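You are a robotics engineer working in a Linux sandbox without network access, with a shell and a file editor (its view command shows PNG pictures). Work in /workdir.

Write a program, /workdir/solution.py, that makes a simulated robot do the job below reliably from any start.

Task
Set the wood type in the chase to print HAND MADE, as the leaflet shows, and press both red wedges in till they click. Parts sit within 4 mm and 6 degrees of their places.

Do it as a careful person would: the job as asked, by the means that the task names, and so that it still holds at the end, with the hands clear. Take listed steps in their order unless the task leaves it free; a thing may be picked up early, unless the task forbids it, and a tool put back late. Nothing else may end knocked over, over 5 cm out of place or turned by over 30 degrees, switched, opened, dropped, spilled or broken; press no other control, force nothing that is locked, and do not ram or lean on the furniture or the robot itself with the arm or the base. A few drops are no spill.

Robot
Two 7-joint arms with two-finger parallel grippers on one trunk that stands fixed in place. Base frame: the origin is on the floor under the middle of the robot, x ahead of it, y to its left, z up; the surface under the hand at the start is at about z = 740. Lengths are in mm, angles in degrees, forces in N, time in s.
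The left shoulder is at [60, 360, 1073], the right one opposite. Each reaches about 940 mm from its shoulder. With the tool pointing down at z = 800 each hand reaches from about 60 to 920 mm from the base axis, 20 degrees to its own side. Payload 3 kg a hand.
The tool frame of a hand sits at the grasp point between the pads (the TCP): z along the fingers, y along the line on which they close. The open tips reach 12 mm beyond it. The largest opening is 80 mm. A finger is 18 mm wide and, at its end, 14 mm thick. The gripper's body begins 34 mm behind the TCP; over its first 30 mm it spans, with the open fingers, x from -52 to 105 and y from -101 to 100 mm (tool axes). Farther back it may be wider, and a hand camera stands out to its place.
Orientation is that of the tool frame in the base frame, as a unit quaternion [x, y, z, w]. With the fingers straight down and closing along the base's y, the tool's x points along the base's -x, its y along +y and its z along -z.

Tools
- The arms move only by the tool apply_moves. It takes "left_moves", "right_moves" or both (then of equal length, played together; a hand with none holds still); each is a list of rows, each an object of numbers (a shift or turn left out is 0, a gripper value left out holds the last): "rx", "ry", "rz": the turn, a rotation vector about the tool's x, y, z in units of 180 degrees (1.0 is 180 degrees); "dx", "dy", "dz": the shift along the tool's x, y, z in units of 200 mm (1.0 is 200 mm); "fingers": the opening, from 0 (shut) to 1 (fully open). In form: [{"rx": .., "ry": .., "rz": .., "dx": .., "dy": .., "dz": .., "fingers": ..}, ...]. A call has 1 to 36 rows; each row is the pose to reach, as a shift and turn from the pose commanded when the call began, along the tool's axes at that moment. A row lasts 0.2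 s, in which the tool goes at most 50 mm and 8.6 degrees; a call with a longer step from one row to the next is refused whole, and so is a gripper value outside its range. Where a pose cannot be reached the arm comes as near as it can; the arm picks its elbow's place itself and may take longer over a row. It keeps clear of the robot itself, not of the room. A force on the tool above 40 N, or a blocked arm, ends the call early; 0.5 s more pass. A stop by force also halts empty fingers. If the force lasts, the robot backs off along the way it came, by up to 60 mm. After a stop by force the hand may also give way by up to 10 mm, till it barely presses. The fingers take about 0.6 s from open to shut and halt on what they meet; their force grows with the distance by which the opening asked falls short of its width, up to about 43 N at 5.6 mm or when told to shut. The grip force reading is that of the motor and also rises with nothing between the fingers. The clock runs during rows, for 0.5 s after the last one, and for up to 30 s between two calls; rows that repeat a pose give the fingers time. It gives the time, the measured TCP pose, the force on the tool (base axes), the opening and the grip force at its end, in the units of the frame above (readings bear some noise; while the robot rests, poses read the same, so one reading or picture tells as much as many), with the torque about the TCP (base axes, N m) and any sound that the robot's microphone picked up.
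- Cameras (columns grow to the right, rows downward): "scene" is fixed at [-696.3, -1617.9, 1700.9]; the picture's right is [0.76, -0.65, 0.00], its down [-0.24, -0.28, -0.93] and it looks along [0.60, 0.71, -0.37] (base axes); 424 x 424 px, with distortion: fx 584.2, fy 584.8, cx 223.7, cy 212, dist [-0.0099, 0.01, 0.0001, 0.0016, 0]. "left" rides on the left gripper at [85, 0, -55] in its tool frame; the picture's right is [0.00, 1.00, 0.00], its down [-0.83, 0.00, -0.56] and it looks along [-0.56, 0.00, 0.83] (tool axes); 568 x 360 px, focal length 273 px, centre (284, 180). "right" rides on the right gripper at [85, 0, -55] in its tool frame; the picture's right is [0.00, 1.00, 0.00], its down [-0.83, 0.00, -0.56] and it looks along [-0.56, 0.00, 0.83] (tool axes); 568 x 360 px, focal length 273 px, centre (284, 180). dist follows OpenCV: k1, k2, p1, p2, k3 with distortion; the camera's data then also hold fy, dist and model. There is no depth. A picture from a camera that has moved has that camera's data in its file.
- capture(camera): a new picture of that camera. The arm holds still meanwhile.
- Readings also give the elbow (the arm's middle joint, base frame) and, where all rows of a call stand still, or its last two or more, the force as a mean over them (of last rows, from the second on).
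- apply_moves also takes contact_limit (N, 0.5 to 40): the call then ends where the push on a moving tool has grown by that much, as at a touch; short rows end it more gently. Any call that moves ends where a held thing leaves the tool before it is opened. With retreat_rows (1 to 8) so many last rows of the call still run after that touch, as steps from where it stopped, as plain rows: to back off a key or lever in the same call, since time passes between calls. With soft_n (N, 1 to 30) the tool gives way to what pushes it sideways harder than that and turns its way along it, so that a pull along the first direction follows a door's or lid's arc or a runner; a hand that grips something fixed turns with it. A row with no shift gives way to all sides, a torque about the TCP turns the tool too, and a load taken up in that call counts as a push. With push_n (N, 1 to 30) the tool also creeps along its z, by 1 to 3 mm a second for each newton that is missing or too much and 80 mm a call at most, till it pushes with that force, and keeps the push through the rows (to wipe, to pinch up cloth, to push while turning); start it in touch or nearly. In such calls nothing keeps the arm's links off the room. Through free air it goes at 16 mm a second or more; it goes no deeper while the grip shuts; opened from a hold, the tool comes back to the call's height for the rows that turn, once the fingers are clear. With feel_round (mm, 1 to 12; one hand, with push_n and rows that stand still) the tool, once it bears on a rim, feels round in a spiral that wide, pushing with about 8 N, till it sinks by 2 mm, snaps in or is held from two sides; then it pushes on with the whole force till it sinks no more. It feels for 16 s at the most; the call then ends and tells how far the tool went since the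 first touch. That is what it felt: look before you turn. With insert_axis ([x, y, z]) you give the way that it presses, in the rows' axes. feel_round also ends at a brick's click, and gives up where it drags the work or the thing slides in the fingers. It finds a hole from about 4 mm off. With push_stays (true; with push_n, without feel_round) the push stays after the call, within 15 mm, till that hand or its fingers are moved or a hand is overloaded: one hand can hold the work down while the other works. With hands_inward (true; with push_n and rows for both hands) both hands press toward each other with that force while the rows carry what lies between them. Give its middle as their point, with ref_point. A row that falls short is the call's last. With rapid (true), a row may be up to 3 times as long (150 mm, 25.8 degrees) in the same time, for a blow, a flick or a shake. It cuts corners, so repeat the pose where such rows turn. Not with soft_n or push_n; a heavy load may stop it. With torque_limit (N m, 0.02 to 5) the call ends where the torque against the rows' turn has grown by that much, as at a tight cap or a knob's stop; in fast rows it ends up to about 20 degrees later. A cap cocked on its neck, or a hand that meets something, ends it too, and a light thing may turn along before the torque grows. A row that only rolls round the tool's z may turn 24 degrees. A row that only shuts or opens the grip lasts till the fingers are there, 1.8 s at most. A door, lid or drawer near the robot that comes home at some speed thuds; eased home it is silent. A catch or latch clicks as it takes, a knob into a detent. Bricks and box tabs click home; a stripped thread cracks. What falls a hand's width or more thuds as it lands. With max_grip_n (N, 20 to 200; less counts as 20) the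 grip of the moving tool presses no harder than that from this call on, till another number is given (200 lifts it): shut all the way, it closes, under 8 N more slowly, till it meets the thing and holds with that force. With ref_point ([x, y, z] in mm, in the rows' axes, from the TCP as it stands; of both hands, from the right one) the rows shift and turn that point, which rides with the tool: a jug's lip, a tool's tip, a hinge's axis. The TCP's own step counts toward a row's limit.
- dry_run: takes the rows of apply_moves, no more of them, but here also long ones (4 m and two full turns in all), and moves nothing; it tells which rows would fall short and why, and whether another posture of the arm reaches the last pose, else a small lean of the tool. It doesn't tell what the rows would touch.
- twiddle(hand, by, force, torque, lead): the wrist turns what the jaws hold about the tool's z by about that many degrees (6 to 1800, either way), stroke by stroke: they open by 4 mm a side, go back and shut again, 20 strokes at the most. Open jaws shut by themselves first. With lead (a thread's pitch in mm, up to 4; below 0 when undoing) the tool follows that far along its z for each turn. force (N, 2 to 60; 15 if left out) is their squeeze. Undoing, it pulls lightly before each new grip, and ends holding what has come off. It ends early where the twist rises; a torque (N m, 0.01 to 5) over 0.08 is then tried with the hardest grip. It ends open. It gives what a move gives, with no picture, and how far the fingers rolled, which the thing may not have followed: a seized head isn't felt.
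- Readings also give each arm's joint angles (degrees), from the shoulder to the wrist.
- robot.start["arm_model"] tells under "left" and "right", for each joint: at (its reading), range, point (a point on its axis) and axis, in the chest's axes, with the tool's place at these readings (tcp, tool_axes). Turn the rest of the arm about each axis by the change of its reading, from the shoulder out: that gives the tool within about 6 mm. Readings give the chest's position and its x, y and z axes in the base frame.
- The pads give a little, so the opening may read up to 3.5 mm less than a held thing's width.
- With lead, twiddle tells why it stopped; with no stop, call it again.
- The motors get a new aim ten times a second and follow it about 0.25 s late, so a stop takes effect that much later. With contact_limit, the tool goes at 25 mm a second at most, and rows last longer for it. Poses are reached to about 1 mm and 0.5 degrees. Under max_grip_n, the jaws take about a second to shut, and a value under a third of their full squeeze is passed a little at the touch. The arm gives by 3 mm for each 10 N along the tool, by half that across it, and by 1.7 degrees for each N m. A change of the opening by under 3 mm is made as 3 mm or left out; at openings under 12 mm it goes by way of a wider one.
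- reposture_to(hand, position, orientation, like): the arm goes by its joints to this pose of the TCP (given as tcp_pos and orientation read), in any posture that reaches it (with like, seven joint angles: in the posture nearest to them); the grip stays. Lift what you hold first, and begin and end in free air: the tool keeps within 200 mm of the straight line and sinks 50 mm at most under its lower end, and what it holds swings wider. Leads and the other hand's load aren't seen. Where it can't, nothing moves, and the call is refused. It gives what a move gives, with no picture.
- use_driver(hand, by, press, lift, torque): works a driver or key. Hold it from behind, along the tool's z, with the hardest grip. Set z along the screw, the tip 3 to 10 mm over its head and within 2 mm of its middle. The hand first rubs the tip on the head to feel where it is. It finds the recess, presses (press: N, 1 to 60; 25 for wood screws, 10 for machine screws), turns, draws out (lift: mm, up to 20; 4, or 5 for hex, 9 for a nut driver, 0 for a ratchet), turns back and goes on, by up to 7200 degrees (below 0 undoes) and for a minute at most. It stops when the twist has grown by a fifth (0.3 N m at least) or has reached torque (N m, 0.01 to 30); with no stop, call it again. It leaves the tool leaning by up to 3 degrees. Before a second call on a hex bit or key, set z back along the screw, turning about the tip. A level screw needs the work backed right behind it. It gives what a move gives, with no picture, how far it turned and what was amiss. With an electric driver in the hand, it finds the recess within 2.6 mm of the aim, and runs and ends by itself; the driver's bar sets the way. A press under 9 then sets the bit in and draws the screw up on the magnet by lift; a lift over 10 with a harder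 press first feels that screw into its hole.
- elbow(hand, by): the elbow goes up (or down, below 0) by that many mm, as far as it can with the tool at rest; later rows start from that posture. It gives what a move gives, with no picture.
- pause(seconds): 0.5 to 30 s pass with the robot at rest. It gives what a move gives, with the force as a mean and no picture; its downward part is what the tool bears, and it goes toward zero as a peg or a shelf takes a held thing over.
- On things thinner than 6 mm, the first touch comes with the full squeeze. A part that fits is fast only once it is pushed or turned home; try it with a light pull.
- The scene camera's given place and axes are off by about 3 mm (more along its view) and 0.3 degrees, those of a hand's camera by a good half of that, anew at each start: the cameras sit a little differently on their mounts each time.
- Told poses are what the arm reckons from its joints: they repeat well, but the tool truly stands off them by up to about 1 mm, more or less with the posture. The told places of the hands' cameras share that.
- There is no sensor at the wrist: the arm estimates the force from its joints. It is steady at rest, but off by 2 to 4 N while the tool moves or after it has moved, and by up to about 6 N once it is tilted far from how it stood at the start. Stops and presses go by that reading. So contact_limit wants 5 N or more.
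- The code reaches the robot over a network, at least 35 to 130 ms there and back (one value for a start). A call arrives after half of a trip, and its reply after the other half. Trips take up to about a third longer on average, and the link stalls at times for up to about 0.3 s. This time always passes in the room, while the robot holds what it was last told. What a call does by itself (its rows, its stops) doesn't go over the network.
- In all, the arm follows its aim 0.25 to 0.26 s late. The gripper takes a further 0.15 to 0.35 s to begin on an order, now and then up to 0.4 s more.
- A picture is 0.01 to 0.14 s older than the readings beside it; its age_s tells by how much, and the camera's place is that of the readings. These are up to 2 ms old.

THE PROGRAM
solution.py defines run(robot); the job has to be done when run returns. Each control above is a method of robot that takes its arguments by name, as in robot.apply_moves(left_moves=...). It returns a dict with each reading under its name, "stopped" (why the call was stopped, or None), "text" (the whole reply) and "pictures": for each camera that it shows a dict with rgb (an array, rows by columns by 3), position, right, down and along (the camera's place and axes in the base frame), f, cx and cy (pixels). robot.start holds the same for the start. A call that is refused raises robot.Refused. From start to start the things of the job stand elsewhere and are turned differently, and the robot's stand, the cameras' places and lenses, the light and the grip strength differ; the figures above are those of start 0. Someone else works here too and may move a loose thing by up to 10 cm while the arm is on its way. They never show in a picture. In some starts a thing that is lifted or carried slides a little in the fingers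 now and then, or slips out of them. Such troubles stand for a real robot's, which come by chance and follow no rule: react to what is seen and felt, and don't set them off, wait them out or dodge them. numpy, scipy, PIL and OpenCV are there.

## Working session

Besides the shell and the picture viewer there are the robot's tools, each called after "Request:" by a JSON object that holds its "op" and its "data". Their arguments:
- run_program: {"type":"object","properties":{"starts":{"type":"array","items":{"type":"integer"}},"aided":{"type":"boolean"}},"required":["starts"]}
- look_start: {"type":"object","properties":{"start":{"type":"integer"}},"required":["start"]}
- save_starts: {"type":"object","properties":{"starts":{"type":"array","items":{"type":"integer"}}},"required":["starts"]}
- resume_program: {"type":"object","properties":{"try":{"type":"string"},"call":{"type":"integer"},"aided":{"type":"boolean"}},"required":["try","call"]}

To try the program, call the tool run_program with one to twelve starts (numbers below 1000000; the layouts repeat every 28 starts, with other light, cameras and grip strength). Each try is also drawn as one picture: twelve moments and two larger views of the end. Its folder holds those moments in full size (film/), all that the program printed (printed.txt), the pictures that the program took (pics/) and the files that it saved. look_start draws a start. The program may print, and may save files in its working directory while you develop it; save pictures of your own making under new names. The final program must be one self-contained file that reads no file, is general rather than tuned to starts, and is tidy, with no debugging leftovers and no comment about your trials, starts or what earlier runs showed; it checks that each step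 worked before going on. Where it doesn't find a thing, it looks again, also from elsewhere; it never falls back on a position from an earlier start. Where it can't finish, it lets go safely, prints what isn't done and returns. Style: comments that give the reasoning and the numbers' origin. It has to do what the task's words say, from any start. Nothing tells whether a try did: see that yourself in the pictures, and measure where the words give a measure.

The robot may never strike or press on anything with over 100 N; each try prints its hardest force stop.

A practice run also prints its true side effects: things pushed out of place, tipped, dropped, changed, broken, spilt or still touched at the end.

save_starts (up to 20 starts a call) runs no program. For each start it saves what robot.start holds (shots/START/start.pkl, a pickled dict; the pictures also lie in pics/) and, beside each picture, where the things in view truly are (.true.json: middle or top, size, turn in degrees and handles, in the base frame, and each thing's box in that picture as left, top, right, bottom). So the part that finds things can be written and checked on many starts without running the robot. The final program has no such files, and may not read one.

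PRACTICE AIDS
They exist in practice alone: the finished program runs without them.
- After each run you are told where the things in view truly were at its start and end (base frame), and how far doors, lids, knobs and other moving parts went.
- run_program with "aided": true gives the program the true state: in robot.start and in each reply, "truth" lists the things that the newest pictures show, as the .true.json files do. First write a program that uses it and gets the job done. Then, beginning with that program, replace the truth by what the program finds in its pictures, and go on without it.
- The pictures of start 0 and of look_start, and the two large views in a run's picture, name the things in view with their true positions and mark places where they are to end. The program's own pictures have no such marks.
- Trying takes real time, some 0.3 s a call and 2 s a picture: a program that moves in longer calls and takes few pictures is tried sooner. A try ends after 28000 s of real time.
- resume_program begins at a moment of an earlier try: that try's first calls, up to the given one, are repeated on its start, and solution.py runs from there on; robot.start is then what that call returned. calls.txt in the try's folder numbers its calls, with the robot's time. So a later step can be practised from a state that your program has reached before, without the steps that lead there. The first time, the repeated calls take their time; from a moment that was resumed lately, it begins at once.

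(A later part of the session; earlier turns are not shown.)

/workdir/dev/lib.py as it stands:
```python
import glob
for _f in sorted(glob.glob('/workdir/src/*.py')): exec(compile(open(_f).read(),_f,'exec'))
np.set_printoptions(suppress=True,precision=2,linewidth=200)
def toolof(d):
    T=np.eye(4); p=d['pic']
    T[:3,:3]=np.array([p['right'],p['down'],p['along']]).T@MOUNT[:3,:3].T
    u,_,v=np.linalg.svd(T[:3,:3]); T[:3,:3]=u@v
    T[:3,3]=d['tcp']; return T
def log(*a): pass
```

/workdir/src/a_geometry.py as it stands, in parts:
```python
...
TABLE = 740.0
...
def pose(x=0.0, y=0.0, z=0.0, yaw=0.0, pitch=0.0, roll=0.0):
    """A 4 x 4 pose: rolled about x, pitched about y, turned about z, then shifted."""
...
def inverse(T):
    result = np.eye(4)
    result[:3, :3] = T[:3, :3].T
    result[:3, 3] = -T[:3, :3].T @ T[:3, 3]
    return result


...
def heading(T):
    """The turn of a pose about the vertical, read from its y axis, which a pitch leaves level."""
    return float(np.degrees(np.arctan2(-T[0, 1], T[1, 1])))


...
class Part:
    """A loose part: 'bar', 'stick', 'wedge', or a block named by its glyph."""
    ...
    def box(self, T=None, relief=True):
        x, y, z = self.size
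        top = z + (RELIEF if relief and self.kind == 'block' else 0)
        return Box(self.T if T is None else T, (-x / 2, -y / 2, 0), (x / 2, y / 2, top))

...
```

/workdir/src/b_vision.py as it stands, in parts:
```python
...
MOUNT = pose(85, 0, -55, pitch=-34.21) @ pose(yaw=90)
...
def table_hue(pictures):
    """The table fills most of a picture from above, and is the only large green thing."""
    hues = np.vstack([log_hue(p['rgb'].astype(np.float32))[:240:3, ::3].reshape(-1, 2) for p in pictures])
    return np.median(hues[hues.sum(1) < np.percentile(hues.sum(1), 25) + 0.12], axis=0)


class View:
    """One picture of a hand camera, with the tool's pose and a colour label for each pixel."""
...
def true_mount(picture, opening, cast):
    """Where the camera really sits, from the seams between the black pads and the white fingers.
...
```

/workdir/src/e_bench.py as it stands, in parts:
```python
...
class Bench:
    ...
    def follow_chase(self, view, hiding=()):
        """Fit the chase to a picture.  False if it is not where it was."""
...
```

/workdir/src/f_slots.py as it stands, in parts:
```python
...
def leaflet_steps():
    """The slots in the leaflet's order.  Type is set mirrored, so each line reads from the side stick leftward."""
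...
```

```bash
cd /workdir; cat src/b_vision.py src/c_finders.py
```

```text
# ---------------------------------------------------------------------------------------------------------------
# Pictures
# ---------------------------------------------------------------------------------------------------------------
# Hues are (log R/G, log B/G) less the table's own, which takes out brightness and the camera's colour cast.
HUES = {'table': (0.0, 0.0), 'grey': (0.20, 0.14), 'block': (0.34, -0.14), 'bar': (0.49, -0.19),
        'wedge': (1.0, 0.02), 'stick': (-0.21, 0.44), 'leaf': (-0.27, -0.17)}
GLARING = {'wedge': (0.62, 0.07), 'stick': (-0.03, 0.32)}   # glare draws a hue halfway to grey
LABEL = {name: number for number, name in enumerate(HUES)}
UNSEEN = 255

# The hand camera as drawn: at (85, 0, -55) in the tool frame, leaning 34.2 degrees toward the fingers.
MOUNT = pose(85, 0, -55, pitch=-34.21) @ pose(yaw=90)
PAD_HALF, TIP, FINGER_THICK = 9.0, 12.0, 14.0
# Two seams between a black pad and its white finger, in the tool frame, y counted from the pad's face.
SEAMS = (((8.75, 8.92, 9.75), (8.75, 9.33, -5.57)), ((8.54, 8.2, -5.6), (-8.59, 8.12, -5.6)))


def finger_outline(opening, side):
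    """Corners, in the tool frame, of the two convex pieces of a finger: its tip and its shank."""
    tip = itertools.product((-PAD_HALF, PAD_HALF), (0, FINGER_THICK), (-6, TIP))
    shank = [(x, y, z) for x in (-10.5, 10.5) for y, z in ((7, -6), (15, -6), (8, -40), (27, -30), (27, -42))]
    return [np.array([(x, side * (opening / 2 + y), z) for x, y, z in piece]) for piece in (tip, shank)]


def log_hue(rgb):
    level = np.log(cv2.GaussianBlur(rgb, (0, 0), 0.8) + 6)   # the 6 keeps the grain of dark pixels down
    return np.dstack([level[..., 0] - level[..., 1], level[..., 2] - level[..., 1]])


def table_hue(pictures):
    """The table fills most of a picture from above, and is the only large green thing."""
    hues = np.vstack([log_hue(p['rgb'].astype(np.float32))[:240:3, ::3].reshape(-1, 2) for p in pictures])
    return np.median(hues[hues.sum(1) < np.percentile(hues.sum(1), 25) + 0.12], axis=0)


class View:
    """One picture of a hand camera, with the tool's pose and a colour label for each pixel."""

    def __init__(self, picture, tool, mount, opening, cast):
        self.rgb = picture['rgb'].astype(np.float32)
        self.f, self.centre = picture['f'], np.array([picture['cx'], picture['cy']]) - 0.5
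        self.tool, self.camera = tool, tool @ mount
        self.eye, self.to_camera = self.camera[:3, 3], inverse(self.camera)
        self.hue = log_hue(self.rgb) - cast.astype(np.float32)
        names, hues = zip(*HUES.items(), *GLARING.items())
        nearest = np.argmin([((self.hue - np.float32(hue)) ** 2).sum(2) for hue in hues], axis=0)
        self.label = np.uint8([LABEL[name] for name in names])[nearest]
        fingers = np.zeros(self.label.shape, np.uint8)
        for side in (-1, 1):
            for piece in finger_outline(opening, side):
                fingers |= self.silhouette(apply(tool, piece))
        self.label[cv2.dilate(fingers, np.ones((5, 5), np.uint8)) > 0] = UNSEEN
        # Edges are sought in brightness and in two colour differences; the latter count double, since shade
        # does not change them.
        r, g, b = np.moveaxis(self.rgb * np.exp(-np.float32([cast[0], 0, cast[1]])), 2, 0)
        self.channels = np.dstack([(r + g + b) / 3, 2 * (r - g), 2 * (b - g)])
        self.wood = r - 0.7 * b   # high on bare wood; low on a letter, even where it glares, and on the leaf

    def project(self, points):
        local = apply(self.to_camera, points)
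        return self.centre + self.f * local[..., :2] / np.maximum(local[..., 2:], 1.0)

    def on_plane(self, pixels, z):
        """Where the rays through these pixels meet the level plane at z."""
        pixels = np.asarray(pixels, float)
        rays = np.concatenate([(pixels - self.centre) / self.f, np.ones_like(pixels[..., :1])], -1)
        rays = rays @ self.camera[:3, :3].T
        return self.eye + rays * (z - self.eye[2]) / np.minimum(rays[..., 2:], -0.05)

    def sample(self, image, pixels):
        pixels = pixels.astype(np.float32)
        if image.dtype == np.uint8:
            return cv2.remap(image, pixels[..., 0], pixels[..., 1], cv2.INTER_NEAREST, borderValue=UNSEEN)
        return cv2.remap(image, pixels[..., 0], pixels[..., 1], cv2.INTER_LINEAR, borderMode=cv2.BORDER_REPLICATE)

    def labels_at(self, points):
        return self.sample(self.label, self.project(points)[None])[0]

    def plan(self, places, z):
        """The labels at a grid of places (x, y) on the level plane at z."""
        return self.sample(self.label, self.project(lifted(places, z)))

    def ground(self, cell, reach):
        """A grid of places over the table in the picture, no farther from the camera than reach."""
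        height, width = self.label.shape
        corners = self.on_plane([(0, 0), (width, 0), (0, height), (width, height)], TABLE)[:, :2]
        corners = np.clip(corners, self.eye[:2] - reach, self.eye[:2] + reach)
        return grid(corners.min(0), corners.max(0), cell)

    def table_top(self):
        """The table's outline, filled.  It keeps the floor's boards from being taken for wooden parts."""
        mask = cv2.erode(np.uint8(self.label == LABEL['table']), np.ones((7, 7)))
        if mask.any():
            cv2.fillConvexPoly(mask, cv2.convexHull(cv2.findNonZero(mask)), 1)
        return mask

    def silhouette(self, corners):
        mask = np.zeros(self.label.shape, np.uint8)
        pixels = np.clip(self.project(corners), -4000, 4000)
        cv2.fillConvexPoly(mask, cv2.convexHull(np.round(pixels * 16).astype(np.int32)), 1, shift=4)
        return mask


class Edges:
    """Points along a thing's edges, each with its direction, a direction into the thing and the hue there."""

    def __init__(self, lines, spacing):
        rows = []
        for start, end, inward, hue, brighter in lines:
            start, end = np.array(start, float), np.array(end, float)
            length = np.linalg.norm(end - start)
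            for along in np.linspace(1.5, length - 1.5, max(2, int(length / spacing))):
                rows.append((start + (end - start) * along / length, (end - start) / length, inward, hue, brighter))
        self.points, self.along, self.inward, self.hue, self.brighter = (np.array(c, float) for c in zip(*rows))


def solid_edges(kind):
    """The edges of a part, each as its two ends and the normals of the faces that meet there."""
    x, y, height = SIZES[kind]
    levels = [(0, WEDGE_TAPER[:2]), (WEDGE_TAPER[2], (0, 0))] if kind == 'wedge' else [(0, (0, 0))]
    hull = ConvexHull([(a * (x / 2 - dx - ROUNDED), b * (y / 2 - dy - ROUNDED), z)
                       for z, (dx, dy) in levels + [(height, (0, 0))] for a in (-1, 1) for b in (-1, 1)])
    normals = hull.equations[:, :3]
    return [(*hull.points[np.delete(hull.simplices[i], corner)], normals[i], normals[j])
            for (i, corner), j in np.ndenumerate(hull.neighbors) if i < j and normals[i] @ normals[j] < 0.999]


SOLIDS = {kind: solid_edges(kind) for kind in SIZES}


def part_edges(part, T, eye, lit=True):
    """The edges of a part that show from the eye: its outline, and the creases round its upper face.

    That face is brighter than the sides if it is lit, which it isn't under the hand.
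    """
    eye, up, lines = apply(inverse(T), eye), T[2, :3], []
    for start, end, *normals in SOLIDS[part.kind]:
        lower, upper = sorted(normals, key=lambda normal: (normal @ (eye - start) > 0, normal @ up))
        crease = lower @ (eye - start) > 0
        if upper @ (eye - start) > 0 and (not crease or upper @ up > 0.7 > lower @ up):
            inward = upper * (lower @ upper) - lower
            lines.append((start, end, inward / np.linalg.norm(inward), HUES[part.kind], crease and lit))
    return Edges(lines, 1.5)


def chase_edges():
    """Both borders of the rim's top, which is brighter than the walls below it, and the red patches."""
    lines = []
    for (x, y), way, short in ((np.subtract(OUTER, 0.8), -1, 5), (INNER, 1, 0)):   # the outside is rounded off
        for s in (-1, 1):
            lines.append(((short - x, s * y, RIM), (x - short, s * y, RIM), (0, way * s, 0), HUES['grey'], True))
            lines.append(((s * x, short - y, RIM), (s * x, y - short, RIM), (way * s, 0, 0), HUES['grey'], True))
    (near, far), z = MARK_Y, FLOOR + 0.7
    for middle in POCKETS:
        left, right = middle - MARK_HALF, middle + MARK_HALF
        lines.append(((left, far, z), (right, far, z), (0, -1, 0), HUES['wedge'], False))
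        lines.append(((left, near, z), (left, far, z), (1, 0, 0), HUES['wedge'], False))
        lines.append(((right, near, z), (right, far, z), (-1, 0, 0), HUES['wedge'], False))
    return Edges(lines, 2.0)


CHASE_EDGES = chase_edges()


def seek_edges(view, pixels, normals, edges, keep, reach):
    """For each model point, the offset along its normal to the picture's best edge, and that edge's contrast."""
    offsets = np.arange(-reach - 2.5, reach + 2.6, 0.5)
    lines = pixels[:, None] + normals[:, None] * offsets[None, :, None]
    sideways = normals[:, None, ::-1] * (1, -1)
    profile = sum(view.sample(view.channels, lines + s * sideways) for s in (-1, 0, 1))
    profile /= profile[..., :1].mean(1, keepdims=True) + 15
    step = (profile[:, 3:-1] - profile[:, 1:-3] + 0.5 * (profile[:, 4:] - profile[:, :-4])) / 1.5
    light = np.where(edges.brighter[keep, None] > 0, np.maximum(step[..., 0], 0), step[..., 0])
    contrast = np.sqrt(light ** 2 + step[..., 1] ** 2 + step[..., 2] ** 2)
    offsets = offsets[2:-2]
    wrong_hue = np.linalg.norm(view.sample(view.hue, lines[:, 2:-2] + 2 * normals[:, None])
                               - edges.hue[keep, None], axis=2)
    wrong_hue /= 0.12 + 0.3 * np.linalg.norm(np.nan_to_num(edges.hue[keep, None]), axis=2)
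    merit = np.sqrt(contrast) / (1 + np.nan_to_num(wrong_hue) ** 4) / (1 + (offsets / reach) ** 2)
    peak = (contrast[:, 1:-1] >= contrast[:, :-2]) & (contrast[:, 1:-1] > contrast[:, 2:])
    rows, best = np.arange(len(pixels)), np.argmax(merit[:, 1:-1] * peak, axis=1) + 1
    before, top, after = (contrast[rows, best + k] for k in (-1, 0, 1))
    fine = 0.25 * (before - after) / np.minimum(before - 2 * top + after, -1e-6)
    good = peak[rows, best - 1] & ~(wrong_hue[rows, best] > 1.3)
    bleed = 0.28 * step[rows, best, 0] / (top + 1e-9)   # blur carries the brighter side this far over the edge
    return offsets[best] + np.clip(fine, -0.25, 0.25) + bleed, top * good


def fit_edges(view, edges, T, leeway, hiding=(), reaches=(6, 4, 2.5), masked=True):
    """Move the pose T till the model's edges lie on the picture's.

    leeway says how far each of the six freedoms (in T's own axes) may be off; 0 holds it.  Returns the pose, the
    share of the unhidden points that found their edge, and the uncertainty that is left in each freedom.
    """
    leeway, total = np.array(leeway, float), np.zeros(6)
    spread, support, in_sight = leeway, 0.0, np.ones(len(edges.points), bool)
    for box in hiding:
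        in_sight &= ~box.hides(view.eye, apply(T, edges.points))
    for reach in reaches:
        now = nudged(T, total)
        points = apply(now, edges.points)
        pixels = view.project(points)
        along = view.project(points + edges.along @ now[:3, :3].T) - pixels
        normals = along[:, ::-1] * (1, -1) / (np.linalg.norm(along, axis=1, keepdims=True) + 1e-9)
        inward = view.project(points + edges.inward @ now[:3, :3].T) - pixels
        normals *= np.where((normals * inward).sum(1, keepdims=True) < 0, -1, 1)
        keep = in_sight & (pixels > 3).all(1) & (pixels < np.array(view.label.shape[::-1]) - 4).all(1)
        if masked:
            keep &= view.labels_at(points) != UNSEEN
        if keep.sum() < 8:
            return T, 0.0, leeway
        pixels, normals = pixels[keep], normals[keep]
        offset, contrast = seek_edges(view, pixels, normals, edges, keep, reach)
        slopes = np.array([((view.project(apply(nudged(now, 0.01 * unit), edges.points[keep])) - pixels)
                            * normals).sum(1) / 0.01 for unit in np.eye(6)]).T * leeway
        trust = np.clip((contrast - 0.04) / 0.2, 0, 1)
        drift, step = total / np.maximum(leeway, 1e-9), np.zeros(6)
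        for scale in np.geomspace(reach / 2, max(0.5, reach / 6), 6):
            # Neighbours on one edge share their error, so each point counts as if it were 2 px uncertain.
            weight = trust / (1 + ((offset - slopes @ step) / scale) ** 2) ** 2 / 2.0 ** 2
            normal = slopes.T @ (slopes * weight[:, None]) + np.eye(6)
            step = np.linalg.solve(normal, slopes.T @ (weight * offset) - drift)
        total += step * leeway
        support = float(np.mean((np.abs(offset - slopes @ step) < 1.0) & (contrast > 0.06)))
        spread = np.sqrt(np.diag(np.linalg.inv(normal))) * leeway
    return nudged(T, total), support, spread


def fit_part(view, part, guesses, leeway, hiding=(), lit=True):
    """The best fit of a part from several first guesses, since one edge is easily taken for its neighbour.

    Returns the pose and the share of the edges that were found.  In a near tie the earlier guess wins.
    """
    fits = [fit_edges(view, part_edges(part, T, view.eye, lit), T, leeway, [*hiding, *part.relief(T)]) for T in guesses]
    best = max(support for _, support, _ in fits)
    return next((T, support) for T, support, _ in fits if support > best - 0.02)


def true_mount(picture, opening, cast):
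    """Where the camera really sits, from the seams between the black pads and the white fingers.

    The seams lie where the work is done, so a small turn of the camera, which this cannot see, does no harm.
    """
    lines, no_hue = [], (np.nan, np.nan)
    for s in (-1, 1):
        for start, end in SEAMS:
            start, end = ((x, s * (opening / 2 + y), z) for x, y, z in (start, end))
            lines.append((start, end, (0, s, 0), no_hue, True))
    edges = Edges(lines, 0.5)
    view = View(picture, np.eye(4), MOUNT, opening, cast)
    light = np.log(cv2.GaussianBlur(view.channels[..., 0], (0, 0), 1.5) + 10)
    shifts = np.array(list(itertools.product(np.arange(-5, 5.1), np.arange(-5, 5.1), np.arange(-8, 8.1))))
    shifts = shifts @ MOUNT[:3, :3].T
    white, black = (view.sample(light, view.project(edges.points + shifts[:, None] + way * edges.inward))
                    for way in (1, -1))
    rough = shifts[np.argmax(np.minimum(white - black, 0.7).sum(1))]
    T, support, _ = fit_edges(view, edges, pose(*rough), (3, 3, 3, 0, 0, 0), reaches=(4, 2, 2), masked=False)
    return -T[:3, 3], support


# ---------------------------------------------------------------------------------------------------------------
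# Finding things
# ---------------------------------------------------------------------------------------------------------------
def draw_glyph(name, scale=10):
    """The raised part of a block's face as a mask, scale pixels to the mm; rows run along y."""
    def pixels(points):
        return np.round((np.array(points) + (14, 20)) * scale).astype(np.int32)

    mask, field = np.zeros((2, 40 * scale + 1, 28 * scale + 1), np.uint8)
    if name == 'leaf':
        cv2.fillPoly(mask, [pixels(LEAF_HALF + [(-x, y) for x, y in LEAF_HALF[::-1]])], 1)
    else:
        cv2.polylines(mask, [pixels(stroke) for stroke in STROKES[name]], False, 1, round(STROKE * scale))
    cv2.rectangle(field, pixels((-11.5, -17)), pixels((11.5, 17)), 1, -1)
    return mask & field


def unit_rows(rows):
    rows = rows - rows.mean(-1, keepdims=True)
    return rows / (np.linalg.norm(rows, axis=-1, keepdims=True) + 1e-6)


# A face is compared with the glyphs every 2 mm, halfway up the relief.
FACE = lifted(grid((-13, -19), (13, 19), 2.0).reshape(-1, 2), SIZES['block'][2] + RELIEF / 2)
RAISED = np.array([cv2.GaussianBlur(np.float32(draw_glyph(name)), (0, 0), 8) for name in GLYPHS])
WOODS = (LABEL['block'], LABEL['bar'])


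def colours_of(kind):
    """The labels that a kind of part may get.  In glare a bar is as pale as a block, in shade a block is as dark."""
    return list(WOODS) if kind in ('block', 'bar') else [LABEL[kind]]


def bare_wood(sight=(0, 0, 1), level=RELIEF / 2):
    """Where each glyph leaves wood to be seen along this line of sight.  From aslant, its flanks hide some too.

    The lines pass through the face's places at this level over the wood.
    """
    places = FACE[:, :2] + (np.linspace(0, RELIEF, 5) - level)[:, None, None] * np.divide(sight[:2], sight[2])
    columns, rows = np.moveaxis(np.clip(np.round((places + (14, 20)) * 10).astype(int), 0, (280, 400)), 2, 0)
    return 1 - RAISED[:, rows, columns].max(1)


def read_block(view, T, slack=2.0):
    """The best reading of a block that stands at T either way round, give or take slack mm and 3 degrees a mm.

    Its score is 1 at best, and below 0.6 where there is no block.
    """
    readings = []
    for lie in (T, T @ pose(yaw=180)):
        turns = np.array([lie @ pose(yaw=3 * turn) for turn in np.arange(-slack, slack + 0.5)])
        shifts = grid((-slack, -slack), (slack, slack), 1.0).reshape(-1, 2)
        poses = np.concatenate([pose(*shift) @ turns for shift in shifts])
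        pixels = view.project(np.einsum('nij,kj->nki', poses[:, :3, :3], FACE) + poses[:, None, :3, 3])
        bare = bare_wood(apply(inverse(lie), view.eye) - FACE.mean(0))
        wood_share = np.isin(view.sample(view.label, pixels), WOODS) @ ((bare > 0.9).T / (bare > 0.9).sum(1))
        scores = unit_rows(view.sample(view.wood, pixels)) @ unit_rows(bare).T * np.minimum(wood_share / 0.85, 1) ** 2
        where, glyph = np.unravel_index(scores.argmax(), scores.shape)
        readings.append(Part(GLYPHS[glyph], poses[where], float(scores.max())))
    return max(readings, key=lambda block: block.score)


def find_blocks(view, z):
    """Upright blocks that stand at the height z: the glyphs are tried wherever there is enough wood."""
    level = z + FACE[0, 2]
    reach = 1.25 * (view.eye[2] - level)   # seen more aslant, the relief hides too much of the face
    places = view.ground(1.0, reach + 25)
    pixels = view.project(lifted(places, level))
    wood, labels = view.sample(view.wood, pixels), view.sample(view.label, pixels)
    likely = cv2.blur(np.float32(np.isin(labels, WOODS)), (29, 29)) > 0.18
    likely &= cv2.blur(np.float32(labels == UNSEEN), (29, 29)) < 0.05
    likely &= np.linalg.norm(places - view.eye[:2], axis=2) < reach
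    rows, columns = (26 + 2 * index for index in np.nonzero(likely[26:-26:2, 26:-26:2]))
    if not len(rows):
        return []
    spots, yaws, scores = places[rows, columns], np.arange(0, 180, 10.0), []
    faces = unit_rows(np.vstack([bare_wood(), bare_wood()[:, ::-1]]))   # either way round
    for yaw in yaws:
        right, up = np.round(apply(pose(yaw=yaw), FACE)[:, :2]).astype(int).T
        seen = wood.take((rows * wood.shape[1] + columns)[:, None] + up * wood.shape[1] + right)
        scores.append((unit_rows(seen) @ faces.T).max(1))
    best, turn = np.max(scores, axis=0), yaws[np.argmax(scores, axis=0)]
    tried, blocks = [], []
    while best.max() > 0.5:
        i = best.argmax()
        tried.append(read_block(view, pose(*spots[i], z, turn[i])))
        best[np.linalg.norm(spots - spots[i], axis=1) < 7] = 0
    for block in sorted(tried, key=lambda block: -block.score):
        if block.score > 0.68 and all(distance(block.T, other.T) > 24 for other in blocks):
            blocks.append(block)
    return blocks


def match_rectangles(layers, places, yaws):
    """The best place and turn of a pattern.  Each layer is a map of evidence with its rectangles and weights."""
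    cell = places[0, 1, 0] - places[0, 0, 0]
    half = max(np.hypot(*np.maximum(np.abs(low), np.abs(high))) for _, shapes in layers for low, high, _ in shapes)
    half = np.ceil(half / cell) * cell
    offsets = lifted(grid((-half, -half), (half, half), cell), 0)
    best = (-np.inf, None, None)
    for yaw in yaws:
        local = apply(pose(yaw=-yaw), offsets)[..., :2]
        score = 0
        for evidence, shapes in layers:
            kernel = sum(weight * np.clip(np.minimum(local - low, high - local) / cell + 0.5, 0, 1).prod(2)
                         for low, high, weight in shapes)
            score = score + cv2.filter2D(evidence, -1, np.float32(kernel * cell ** 2), borderType=cv2.BORDER_CONSTANT)
        if score.max() > best[0]:
            best = (float(score.max()), places.reshape(-1, 2)[score.argmax()], yaw)
    return best


def find_plain(view, z, kind):
    """Bars, sticks or wedges that lie at the height z.

    A place lies under a thing only if the thing's colour shows there both at its top and at its foot; that
    takes the side faces out of the outline.
    """
    x, y, height = SIZES[kind]
    places = view.ground(2.0, 2 * (view.eye[2] - z))
    top, foot = view.plan(places, z + height - 1), view.plan(places, z + 2)
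    colours = colours_of(kind)
    under = np.isin(top, colours) & np.isin(foot, colours)
    beside = ~(np.isin(top, colours + [UNSEEN]) & np.isin(foot, colours + [UNSEEN]))
    evidence = np.float32(under) - beside
    boxes = cv2.connectedComponentsWithStats(np.uint8(under))[2]
    shapes = [((-x / 2, -y / 2), (x / 2, y / 2), 1.5), ((-x / 2 - 4, -y / 2 - 4), (x / 2 + 4, y / 2 + 4), -0.5)]
    found = []
    for left, up, wide, high, cells in boxes[1:]:
        crop = np.s_[max(up - 20, 0):up + high + 20, max(left - 20, 0):left + wide + 20]
        while 0.25 < cells * 4 / (x * y) < 4:
            score, place, yaw = match_rectangles([(evidence[crop], shapes)], places[crop], np.arange(0, 180, 360 / x))
            score /= x * y + 0.5 * ((x + 8) * (y + 8) - x * y)
            if score < 0.45:
                break
            found.append(Part(kind, pose(*place, z, yaw), score))
            taken = found[-1].box().gap(lifted(places[crop], z + 5)) < 2
            evidence[crop][taken] = -1
            cells -= taken.sum()
    return found


def find_chase(views, places):
    """The chase, from its grey rim with table round it; the red in the pockets tells which way it faces."""
    def evidence(name, z):
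        labels = np.array([view.plan(places, TABLE + z) for view in views])
        seen = (labels != UNSEEN).sum(0)
        return np.float32((2.0 * (labels == LABEL[name]).sum(0) - seen) / np.maximum(seen, 1))

    outer, inner = np.array(OUTER), np.array(INNER)
    rim = [(-outer, outer, 1), (-inner, inner, -1)]
    round_it = [(-outer - 20, outer + 20, 1), (-outer - 8, outer + 8, -1)]
    marks = [((x - MARK_HALF, MARK_Y[0]), (x + MARK_HALF, MARK_Y[1]), 3) for x in POCKETS]
    layers = [(evidence('grey', RIM), rim), (evidence('table', RIM / 2), round_it),
              (np.maximum(evidence('wedge', FLOOR) + 0.7, 0), marks)]
    score, place, yaw = match_rectangles(layers, places, np.arange(0, 360, 4))
    return pose(*place, TABLE, yaw), score / (4 * (outer.prod() - inner.prod()))


def find_leaflet(views):
    """The room that the leaflet takes up.  Its foot is where no picture shows the table, but something pale."""
    places = grid((600, -600), (1200, 600), 3.0)
    labels = np.array([view.plan(places, TABLE) for view in views])
    table = (labels == LABEL['table']).any(0)
    evidence = np.float32((labels == LABEL['grey']).any(0) & ~table) - table
    shapes = [((0, -LEAFLET_HALF), (60, LEAFLET_HALF), 2), ((-20, -LEAFLET_HALF - 20), (60, LEAFLET_HALF + 20), -1)]
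    _, place, yaw = match_rectangles([(evidence, shapes)], places, np.arange(-20, 20.1, 1))
    return Box(pose(*place, TABLE, yaw, LEAFLET_LEAN), (0, -LEAFLET_HALF, -150), (300, LEAFLET_HALF, 300))
```

```bash
cd /workdir; cat src/f_slots.py src/d_arm.py; sed -n 300,345p runs/027_start486915/calls.txt | cut -c1-200
```

```text
# ---------------------------------------------------------------------------------------------------------------
# Where the parts go, and how they are held
# ---------------------------------------------------------------------------------------------------------------
TYPE_TOP = FLOOR + SIZES['block'][2] + RELIEF
CARRY = TYPE_TOP + 8.0   # a carried part's underside, over the table
SLIDE = RIM + 2.0        # at this height a part clears the rim, but can be pushed against its taller neighbours
HOVER = 55.0             # the hand looks at a part from this far above its grip
NIP = 1.5                # a part is pushed this far past its neighbour's face; arm and chase give way by that much
SHORT = 20.0             # a part that is set down this far short of its place leaves room for a finger behind it
DEEP = 3.0               # the fingertips' height on a part that is only moved on the table
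TURNS = (0, 45, -45, 90, -90)   # by which a part may be turned on its way to a free place


class Slot:
    """A part's place in the chase, and the way into it, in the chase's frame.

    The chase leaves 2 mm of play, about as much as camera and arm may be off.  So a part comes down beside its
    place and is pushed against what is already there, before it goes down to the floor; shifts are the stations
    of that push.  tips is how high the fingertips are on the part, and they have to stay above the level clear.
    touch is where the shut fingers come down afterwards, from the middle of the part's underside.
    """

    def __init__(self, name, x, y, shifts, tips=11.0, clear=RIM, yaw=0.0, touch=None):
        self.name, self.T, self.shifts = name, pose(x, y, FLOOR, yaw), np.array(shifts, float)
        self.tips, self.clear, self.touch = tips, clear, touch
        self.far = False   # whether no grip has been found for it at an easy reach
        self.above = pose(*shifts[0], CARRY - FLOOR) @ self.T
        self.rest = pose(*np.minimum(shifts[-1], 0)) @ self.T

    def way(self, failures=0):
        """The poses of the push, then the one on the floor.  After a failure it starts farther out and ends harder."""
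        push = failures * np.sign(self.shifts[1] - self.shifts[0])
        shifts = [self.shifts[0] - 5 * push, *(self.shifts[1:] + push)]
        if self.name == 'stick':   # it has no neighbour, so its far end is dipped under the rim's top and pushed there
            half = SIZES['stick'][0] / 2
            way = [pose(*shift, 6) @ self.T @ pose(half, pitch=tilt) @ pose(-half)
                   for shift, tilt in zip(shifts + shifts[-1:], (5, 5, 0))]
        else:
            way = [pose(*shift, SLIDE - FLOOR) @ self.T for shift in shifts]
        return way + [pose(*shifts[-1]) @ self.T]

    def touching(self, grip):
        """The hand, turned as for this grip, with its lowest fingertip at the place to be touched."""
        hand = self.T @ grip.T
        tips = apply(hand, [(side * PAD_HALF, 0, -TIP) for side in (-1, 1)])
        return pose(*(self.T[:3, 3] + self.touch - (*tips[:, :2].mean(0), tips[:, 2].min()))) @ hand

    def takes(self, part, chase):
        """Whether a part lies well enough in this slot.  The bars make up for some more error along y."""
        lies = [part.T, part.T @ pose(yaw=180)] if part.name in SAME_BOTH_WAYS else [part.T]
        wanted = part.box(self.rest).corners()
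        return any((np.abs(part.box(inverse(chase) @ T).corners() - wanted) < (3.5, 6, 5)).all() for T in lies)


def leaflet_steps():
    """The slots in the leaflet's order.  Type is set mirrored, so each line reads from the side stick leftward."""
    def line(names, y, short):
        return [Slot(name, 48.0 - 28.0 * i, y, [(-8, -short), (NIP, -short)]) for i, name in enumerate(names)]

    # The first bar is pushed home by the fingers.  The second bar pushes the second line home and then has no room
    # for a finger beside it, so it is held by its top, eased off the type and let fall the last 12 mm.
    behind = -SIZES['bar'][1] / 2 - FINGER_THICK - SHORT - 6
    return [Slot('stick', 71, 0.5, [(-2, -4), (-2, NIP)], yaw=90),
            *line(('H', 'A', 'N', 'D', 'leaf'), 46, 3),
            Slot('bar', -8, 18, [(-6, -SHORT), (NIP + 1, -SHORT)], tips=7, clear=FLOOR, touch=(0, behind, 4)),
            *line(('leaf', 'M', 'A', 'D', 'E'), -10, SHORT),
            Slot('bar', -8, -38, [(-6, -SHORT - 6), (NIP + 1, NIP), (NIP + 1, -1.5)], tips=12.5, clear=TYPE_TOP,
                 touch=(-45, -7, SIZES['bar'][2] - 2)),
            *(Slot('wedge', x, -56.5, [(0, -9), (0, NIP)], tips=12.5, touch=(0, -2, SIZES['wedge'][2] - 3))
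              for x in POCKETS)]


class Grip:
    """A way to hold a part that rests in this lie.  T is the hand's pose in the part's frame."""

    def __init__(self, part, lie, tips, turn, along, pitch, roll, aside=0.0):
        # The grip is laid out on the upright cuboid that the part then makes; base is that cuboid's frame.
        own = part.box(relief=lie is not LIES[0])
        size = np.abs(lie[:3, :3]) @ (own.high - own.low)
        base = pose(z=own.high[2] / 2) @ inverse(lie) @ pose(z=-size[2] / 2)
        self.width, length = size[:2] if turn % 180 else size[1::-1]
        self.rolled = roll != 0
        self.span = self.width + 12 * abs(np.sin(np.radians(roll)))   # what the fingers have to straddle
        T = pose(yaw=turn) @ pose(along, pitch=pitch, roll=roll) @ pose(y=-TIP * np.tan(np.radians(roll)))

        def tip_heights(apart):
            return apply(T, [[(x, y * apart, -TIP) for x in (-PAD_HALF, PAD_HALF)] for y in (-1, 1)])[..., 2].min(1)

        lift = tips - tip_heights(self.span / 2 + 3 + FINGER_THICK).min()
        held = pose(0, aside, lift) @ T
        self.T, self.before = base @ held, base @ pose(z=size[2] - tips + 8) @ held
        self.points = apply(self.T, hand_points(self.span + 6))
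        bite = size[2] - lift - tip_heights(self.width / 2).max()   # how far down the part both fingers reach
        self.sound = bite > 3.5 and part.box(pose()).gap(self.points).min() > 0.5
        self.cost = abs(pitch) + 1.5 * abs(roll) + 40 * abs(along) / length + 3 * max(14 - bite, 0)
        # To look at the part, the hand stays high enough for its camera to look down at 48 degrees or more.
        eye = (held @ DOWN @ MOUNT)[:3, 3] - (0, 0, size[2])
        self.rise = pose(z=max(HOVER, 1.1 * np.hypot(*eye[:2]) - eye[2]))


def setting_grips(slot):
    """Grips that fit into the chase, the plainest first.

    A pitched hand reaches farther and keeps off the leaflet, and its pads still lie flat on the part.
    """
    part, wedge = Part(slot.name, None), slot.name == 'wedge'
    choices = itertools.product((90, 270) if wedge else (0, 180), (0, -20, 20) if part.long else (0,),
                                range(-15, 16, 5))
    aside = -4.0 if wedge else 0.0   # keeps the fingers off the bar beside a wedge
    return sorted((Grip(part, LIES[0], slot.tips, *choice, 0, aside) for choice in choices), key=lambda grip: grip.cost)


def table_grips(part, rolls=range(-20, 21, 10)):
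    """Grips that are good enough to move a part as it lies; for that the pads needn't lie flat."""
    lie = nearest_lie(part.T)
    length, _, height = np.abs(lie[:3, :3]) @ part.size
    choices = itertools.product([max(height - depth, DEEP) for depth in (20, 12, 8)],
                                range(0, 360, 180 if length > 100 else 90),
                                range(-56, 57, 28) if length > 100 else (0, -6, 6),
                                (-45, *range(-40, 41, 10), 45), rolls)
    return [grip for grip in (Grip(part, lie, *choice) for choice in choices) if grip.sound]


def upturns(part):
    """Ways to bring a toppled part a quarter turn nearer to upright: (cost, grip, the tilt to let it go at).

    So near the table the hand can hardly pitch by a whole quarter turn.  But the part falls the rest of the way if
    that is little more than half the tilt at which it would tip back.
    """
    lie, found = nearest_lie(part.T), []
    for grip, way in itertools.product(table_grips(part, rolls=(0,)), (1, -1)):
        axis = np.r_[0, 0, 0, way * grip.T[:3, 1]]
        new = nudged(lie, 90 * axis)
        tipping = np.degrees(np.arctan2(np.abs(lie[2, :3]) @ part.size, np.abs(new[2, :3]) @ part.size))
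        for short in np.arange(0, 0.55 * tipping, 5) if part.turns_left(new) < part.turns_left(lie) else ():
            tilt = part.resting(nudged(lie, (90 - short) * axis), (0, 0))
            if (tilt @ grip.T)[2, 2] > np.cos(np.radians(51)) and apply(tilt, grip.points)[:, 2].min() > TABLE + DEEP:
                found.append((grip.cost + 1.5 * short, grip, tilt))
                break
    return found
# ---------------------------------------------------------------------------------------------------------------
# The arms.  A hand's pose is that of its tool, turned over so that z points up: y is the line on which the
# fingers close, and the camera stands out toward -x.
# ---------------------------------------------------------------------------------------------------------------
DOWN = pose(pitch=180)
STEEP = 19.0   # pitched by this, the hand has its camera look down at 75 degrees
ROW_TIME, ROW_TURN = 0.2, 8.0
OUT_OF_REACH = 'out of reach'
BRISK, EASY, SLOW = 220.0, 120.0, 25.0   # mm/s: on the way, near things, and where something may be touched
# The wrist lies 207 mm behind the TCP and 88 mm to the shoulder's side of it, and gets 720 mm from the shoulder.
# It bends up by 33 degrees and turns 164 either way from its middle; some of that is kept to spare.
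WRIST_BACK, WRIST_ASIDE, WRIST_REACH, WRIST_BEND, WRIST_TURN = 207.0, 88.0, 720.0, -26.0, 150.0


def hand_points(opening):
    """Points on the underside of a hand and on its fingers, in the hand's frame."""
    # A finger grows thicker by a fifth of the height above its pad.
    fingers = [(x, side * (opening / 2 + share * (FINGER_THICK + max(z - 4, 0) / 5)), z)
               for side in (-1, 1) for share in (0, 1 / 3, 2 / 3, 1) for x in np.linspace(-PAD_HALF, PAD_HALF, 5)
               for z in (-TIP, -6, 0, 8, 16)]
    # The body is a slab that tapers toward the fingers; the camera stands out on one side, a small box on the other.
    body = [(x, y, z) for thick, wide, z in ((24, 92, 34), (32, 102, 43), (32, 102, 70), (32, 102, 100))
            for x in (-thick, 0, thick) for y in np.linspace(-wide, wide, 15)]
    camera = [(x, y, z) for x in (-105, -90, -75, -55, 52) for y in (-20, 0, 20) for z in (38, 80)]
    return np.array(fingers + body + camera)


class Arm:
    def __init__(self, robot, side):
        self.robot, self.side, self.sign = robot, side, 1 if side == 'left' else -1
        self.shoulder = np.array([60.0, 360.0 * self.sign, 1073.0])
        self.rest = pose(340, 440 * self.sign, 1100)   # high up beside the shoulder, out of the other arm's way
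        self.mount, self.cast = MOUNT, np.zeros(2)
        self.load = None   # the part in the fingers and its grip
        self.clicks = 0
        self.read(robot.start)
        self.aim = self.hand
        # A picture tells where its camera was, with a fixed error that shows while the arm is at rest.
        self.told_off = robot.start['pictures'][side]['position'] - (self.hand @ DOWN @ MOUNT)[:3, 3]

    def read(self, reply):
        tool = pose(*reply[self.side + '_tcp_pos'])
        tool[:3, :3] = Rotation.from_quat(reply[self.side + '_orientation']).as_matrix()
        self.hand, self.opening = tool @ DOWN, reply[self.side + '_grip_width']
        self.clicks += any(word in str(reply.get('heard')) for word in ('snap', 'click'))

    def holds(self):
        """Whether the load is still in the fingers."""
        return self.opening > self.load[1].width - 5

    def bearing(self, hand):
        x, y = hand[:2, 3] - self.shoulder[:2]
        return float(np.degrees(np.arctan2(y, x)))

    def twist(self, hand):
        """About how far the last joint stands from its middle."""
        return wrap(heading(hand) - self.bearing(hand) + 45 * self.sign)

    def stretch(self, hand):
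        """How far the wrist lies from the shoulder."""
        arm = hand[:3, 3] + WRIST_BACK * hand[:3, 2] - self.shoulder
        along = arm @ hand[:3, 2]
        return float(np.hypot(along, np.sqrt(arm @ arm - along ** 2) - WRIST_ASIDE))

    def bend(self, hand):
        """About how far the wrist is bent down from the forearm's line; the arm's links are 327 and 393 mm long."""
        span = min(self.stretch(hand), 719.0)
        outward = pose(yaw=self.bearing(hand))[:3, 0]
        lean = -np.arcsin(hand[:3, 2] @ outward)
        wrist = hand[2, 3] + WRIST_BACK * hand[2, 2] - WRIST_ASIDE * np.sin(lean)
        forearm = (np.arcsin(np.clip((self.shoulder[2] - wrist) / span, -1, 1))
                   + np.arccos(min((393 ** 2 + span ** 2 - 327 ** 2) / (2 * 393 * span), 1)))
        return float(78 - np.degrees(forearm + lean))

    def reaches(self, hand, spare):
        return (self.stretch(hand) < WRIST_REACH - spare and abs(self.twist(hand)) < WRIST_TURN
                and self.bend(hand) > WRIST_BEND)

    def line(self, start, goal, speed=BRISK):
        """A pose for each row of a straight move.  The hand turns the way round that its last joint allows."""
        turn = self.twist(goal) - self.twist(start) + wrap(self.bearing(goal) - self.bearing(start))
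        first, last = (difference(pose(*T[:3, 3], heading(T)), T) for T in (start, goal))
        shift = goal[:3, 3] - start[:3, 3]
        rows = max(np.linalg.norm(shift) / (speed * ROW_TIME),
                   np.hypot(turn, np.linalg.norm(last - first)) / (ROW_TURN * min(1, speed / EASY)), 1)
        return [nudged(pose(*(start[:3, 3] + share * shift), heading(start) + share * turn),
                       first + share * (last - first)) for share in np.linspace(0, 1, int(np.ceil(rows)) + 1)[1:]]

    def go(self, *goals, speed=BRISK, opening=None, wait=0, **options):
        """Move through the goals, then wait some rows.  Returns why the move was cut short, or None."""
        poses = [self.aim]
        for goal in goals:
            poses += self.line(poses[-1], goal, speed)
        poses = poses[1:] + poses[-1:] * wait
        while poses:
            rows = []
            for hand in poses[:36]:
                step = difference(self.aim @ DOWN, hand @ DOWN)
                if np.linalg.norm(step[3:]) > 170:   # a rotation vector would flip over at 180 degrees
                    break
                row = dict(zip(('dx', 'dy', 'dz', 'rx', 'ry', 'rz'), map(float, step / np.repeat((200, 180), 3))))
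                rows.append(row if opening is None else dict(row, fingers=float(min(opening / 80, 1))))
            try:
                reply = self.robot.apply_moves(**{self.side + '_moves': rows}, **options)
            except self.robot.Refused as refusal:
                return 'refused: %s' % refusal
            self.read(reply)
            stopped = reply['stopped'] or (OUT_OF_REACH if OUT_OF_REACH in reply['text'] else None)
            if stopped:   # the robot then takes the pose that it got to as its aim
                self.aim = self.hand
                return stopped
            self.aim, poses = poses[len(rows) - 1], poses[len(rows):]
        return None

    def rise(self, height, opening=None):
        """Go straight up, and then set the fingers if an opening is given."""
        self.go(pose(z=height) @ self.aim, speed=EASY)
        if np.abs(difference(self.aim, self.hand)).max() > 2:   # a press leaves the robot's own aim deeper
            self.aim = self.hand
        if opening:
            self.go(self.aim, opening=opening, wait=2)

    def swing(self, hand):
        """Go to a pose by the joints, with the elbow on top.

        In straight moves the elbow wanders, till a joint comes to its end; this sets it right again.
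        """
        like = [-self.sign * self.bearing(hand), 5, 0, 135, 0, 45, self.sign * self.twist(hand) - 45]
        orientation = Rotation.from_matrix((hand @ DOWN)[:3, :3]).as_quat().tolist()
        try:
            self.read(self.robot.reposture_to(hand=self.side, position=hand[:3, 3].tolist(), orientation=orientation,
                                              like=like))
        except self.robot.Refused:
            self.go(hand)
        self.aim = hand if np.abs(difference(hand, self.hand)).max() < 2 else self.hand

    def drawn_in(self, hand):
        """An upright pose near this one from which a swing can't meet the leaflet, nor sink to the table's things."""
        out = hand[:2, 3] - self.shoulder[:2]
        place = self.shoulder[:2] + out * min(1, 520 / np.linalg.norm(out))
        return pose(*place, max(hand[2, 3], TABLE + 110), heading(hand))

    def picture(self):
        """A picture of the hand's camera, and the tool's pose as it was taken."""
        picture = self.robot.capture(camera=self.side)['pictures'][self.side]
        camera = pose(*(picture['position'] - self.told_off))
        axes = np.array([picture['right'], picture['down'], picture['along']]).T
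        camera[:3, :3] = Rotation.from_matrix(axes).as_matrix()
        return picture, camera @ inverse(MOUNT)

    def look(self, opening=None):
        return View(*self.picture(), self.mount, self.opening if opening is None else opening, self.cast)

    def calibrate(self, pictures):
        """Learn the camera's colour cast and true place from pictures of the table, taken with open fingers."""
        self.cast = table_hue(pictures)
        shifts = [true_mount(picture, self.opening, self.cast) for picture in pictures]
        shifts = [shift for shift, support in shifts if support > 0.5]
        if shifts:
            self.mount = pose(*np.median(shifts, axis=0)) @ MOUNT
300 483.5 s capture
301 485.9 s apply_moves
302 486.0 s capture
303 503.2 s apply_moves
304 505.4 s reposture_to
305 508.2 s reposture_to
306 510.8 s apply_moves
307 510.9 s capture
308 512.8 s apply_moves
309 514.2 s apply_moves
310 515.5 s apply_moves
311 517.2 s apply_moves
312 518.2 s apply_moves
313 523.1 s apply_moves
314 523.2 s capture
315 524.3 s apply_moves
316 529.1 s apply_moves
317 532.1 s apply_moves
318 533.8 s apply_moves
319 535.4 s apply_moves
320 537.6 s apply_moves
321 539.6 s reposture_to
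322 541.6 s apply_moves
323 541.7 s capture
324 544.1 s apply_moves
325 544.3 s capture
326 546.4 s apply_moves
327 546.5 s capture
328 548.8 s apply_moves
329 548.9 s capture
330 550.8 s apply_moves
331 553.1 s reposture_to
332 555.7 s apply_moves
333 555.8 s capture
334 558.8 s apply_moves
335 559.0 s capture
336 561.2 s apply_moves
337 561.3 s capture
338 563.7 s apply_moves
339 563.9 s capture
340 585.8 s apply_moves
341 588.8 s reposture_to
342 591.5 s reposture_to
343 594.0 s apply_moves
344 594.1 s capture
345 596.4 s apply_moves
```

```bash
cd /workdir; python3 - <<'E'
import cv2,numpy as np
d='runs/027_start486915/pics/'
fs=['305_left','309_left','317_left','356_left','396_left','436_left']
ims=[cv2.imread(d+f+'.png') for f in fs]
for i,f in zip(ims,fs): cv2.putText(i,f,(5,20),0,0.6,(0,255,255),2)
cv2.imwrite('dev/m1.png',np.vstack([np.hstack(ims[i:i+2]) for i in (0,2,4)]))
E
cat runs/027_start486915/pics/317_left.json
```

```text
{"position": [751.7, 55.1, 833.6], "right": [1.0, -0.0073, -0.0022], "down": [-0.0031, -0.6513, 0.7588], "along": [-0.0069, -0.7587, -0.6513], "f": 273.1, "cx": 284.0, "cy": 180.0, "age_s": 0.071}
```

View /workdir/dev/m1.png

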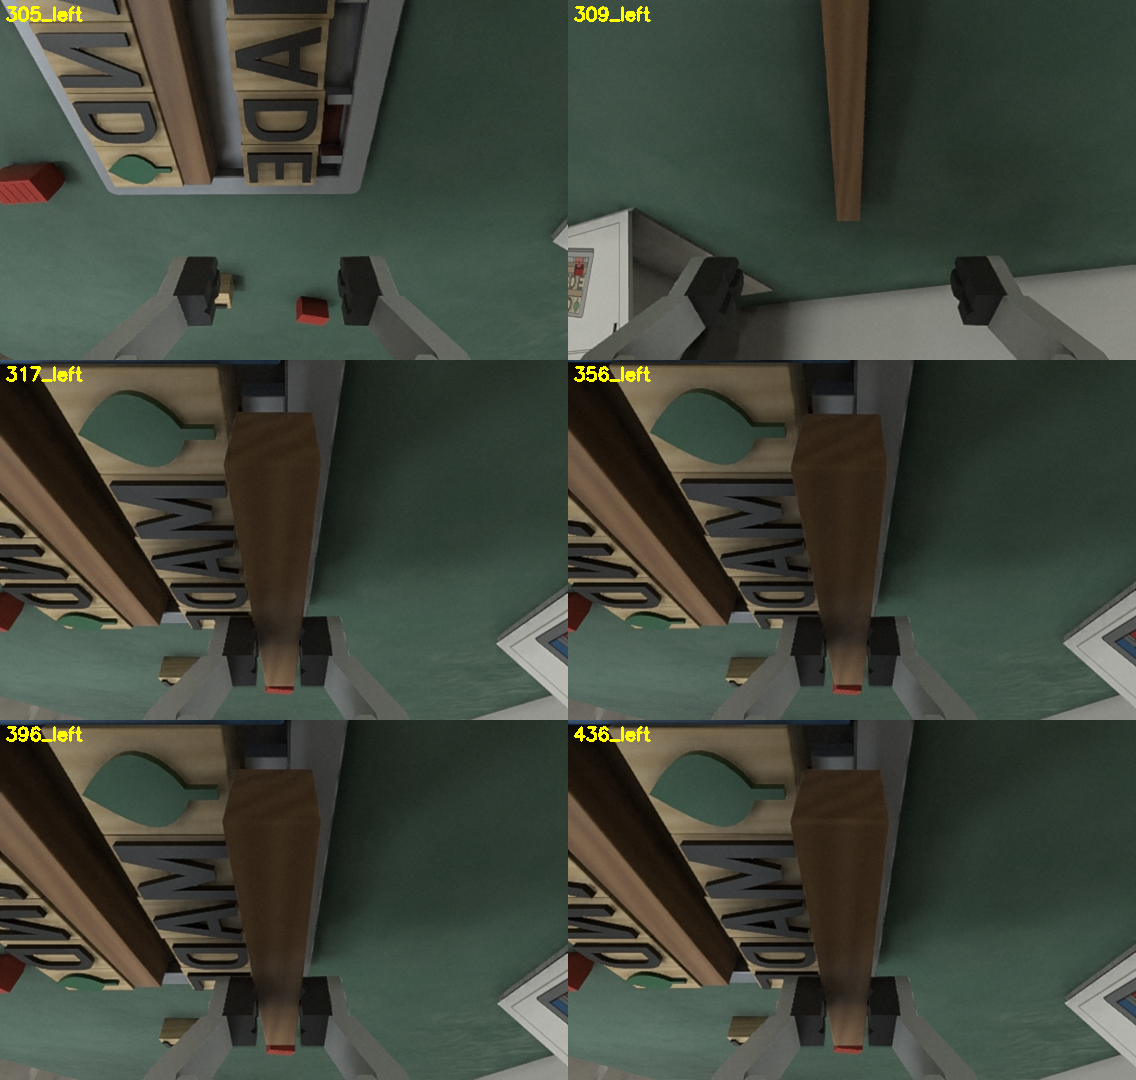

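```bash
cd /workdir/dev; cat > y1.py <<'E'
from lib import *
import json
d='/workdir/runs/027_start486915/pics/'
def load(n):
    j=json.load(open(d+n+'.json')); j['rgb']=cv2.imread(d+n+'.png')[...,::-1].copy()
    cam=pose(*j['position']); cam[:3,:3]=Rotation.from_matrix(np.array([j['right'],j['down'],j['along']]).T).as_matrix()
    return j,cam@inverse(MOUNT)
sv=[load(n) for n in ('005_left','007_left','009_left','012_left')]
cast=table_hue([p for p,_ in sv])
sh=[true_mount(p,80,cast) for p,_ in sv]; print(sh)
mount=pose(*np.median([s for s,_ in sh],axis=0))@MOUNT
j0=json.load(open(d+'000_left.json')); print(j0)
b=Bench(); b.chase=pose(686,-27,TABLE,89.3)
slots=leaflet_steps()
b.set=[Part(s.name,s.T if s.name=='bar' else s.rest) for s in slots[:12]]
def loadv(n,op):
    p,t=load(n); return View(p,t,mount,op,cast)
print(b.follow_chase(loadv('305_left',80)),b.last_fit,b.chase[:3,3],heading(b.chase))
C=b.chase.copy()
for n in ('317_left','356_left','396_left','436_left'):
    v=loadv(n,16); b.chase=C.copy()
    bar=Part('bar',C@slots[12].above)
    print(n,b.follow_chase(v,[bar.box()]),b.last_fit,b.chase[:3,3],heading(b.chase))
E
python3 y1.py
```

```text
[(array([-0.64,  1.96,  0.57]), 1.0), (array([-0.57,  1.97,  0.57]), 1.0), (array([-0.55,  1.98,  0.57]), 1.0), (array([-0.6 ,  1.97,  0.57]), 1.0)]
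{'position': [459.6, 212.0, 1063.3], 'right': [0.0011, 1.0, 0.0007], 'down': [0.8261, -0.0012, 0.5636], 'along': [0.5636, 0.0, -0.8261], 'f': 273.1, 'cx': 284.0, 'cy': 180.0, 'age_s': 0.095}
True (0.9377593360995851, array([0.32, 0.21, 0.25, 0.21, 0.2 , 0.19])) [687.15 -27.53 740.61] 89.55777211665814
317_left False (0.898876404494382, array([1.92, 0.17, 0.67, 0.24, 0.24, 0.16])) [687.15 -27.53 740.61] 89.55777211665814
356_left True (0.9550561797752809, array([0.8 , 0.16, 0.6 , 0.24, 0.23, 0.16])) [687.84 -28.06 739.92] 89.48620281809524
396_left False (0.898876404494382, array([1.95, 0.17, 0.67, 0.24, 0.24, 0.16])) [687.15 -27.53 740.61] 89.55777211665814
436_left False (0.9, array([1.96, 0.17, 0.67, 0.24, 0.24, 0.17])) [687.15 -27.53 740.61] 89.55777211665814
```

```bash
cd /workdir; ls old; ls *.py; ls dev/*.sh; cat dev/sum.sh; ls tails 2>/dev/null; grep -l "def log" -r . --include=*.py | grep -v runs | head; grep -h "^seat bar" runs/02[0-4]_*/printed.txt | head -40; grep -c "chase is not where" runs/*/printed.txt | grep -v ":0"
```

```text
src_v14
src_v16
src_v17
src_v18
src_v19
src_v20
solution.py
dev/mk.sh
dev/sum.sh
#!/bin/bash
# sum.sh NNN : troubles and doubtful checks in a batch
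for d in /workdir/runs/$1_*; do echo "--- $(basename $d) $(head -c 200 $d/printed.txt | head -2)"; grep -hE "TROUBLE|INJECT|Error|^stray|^retrieve" $d/log.txt | grep -v injected | sed 's/; the commanded.*//' | cut -c1-130 | uniq | head -${2:-14}; awk '/^hold/ && $0 ~ /\] 0\.[0-6]/' $d/log.txt | cut -c1-120; done
./src/b_vision.py
./solution.py
./dev/data.py
./dev/lib.py
./dev/rec.py
./old/src_v17/b_vision.py
./old/src_v20/b_vision.py
./old/src_v14/b_vision.py
./old/src_v19/b_vision.py
./old/src_v18/b_vision.py
runs/027_start486915/printed.txt:15
```

```bash
cd /workdir; d=runs/027_start705999; ls $d; ls $d/pics | grep png | tail -32 | tr '\n' ' '; python3 - <<'E'
import cv2,numpy as np,glob,os
d='runs/027_start705999/pics/'
fs=sorted(glob.glob(d+'*.png'))[-18:]
ims=[cv2.imread(f) for f in fs]
for i,f in zip(ims,fs): cv2.putText(i,os.path.basename(f),(5,25),0,0.8,(0,255,255),2)
ims=[cv2.resize(i,None,fx=0.62,fy=0.62,interpolation=cv2.INTER_AREA) for i in ims]
cv2.imwrite('dev/m1.png',np.vstack([np.hstack(ims[i:i+3]) for i in range(0,18,3)]))
E
```

```text
calls.txt
film
film.png
pics
printed.txt
solution.py
230_right.png 232_right.png 235_right.png 237_right.png 242_right.png 249_right.png 256_right.png 261_left.png 269_left.png 275_left.png 279_left.png 287_left.png 293_left.png 299_right.png 306_right.png 312_right.png 318_left.png 325_left.png 337_left.png 342_right.png 350_right.png 356_right.png 362_right.png 374_right.png 381_right.png 389_right.png 394_right.png 409_right.png 424_left.png 432_left.png 440_left.png 442_left.png 
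```

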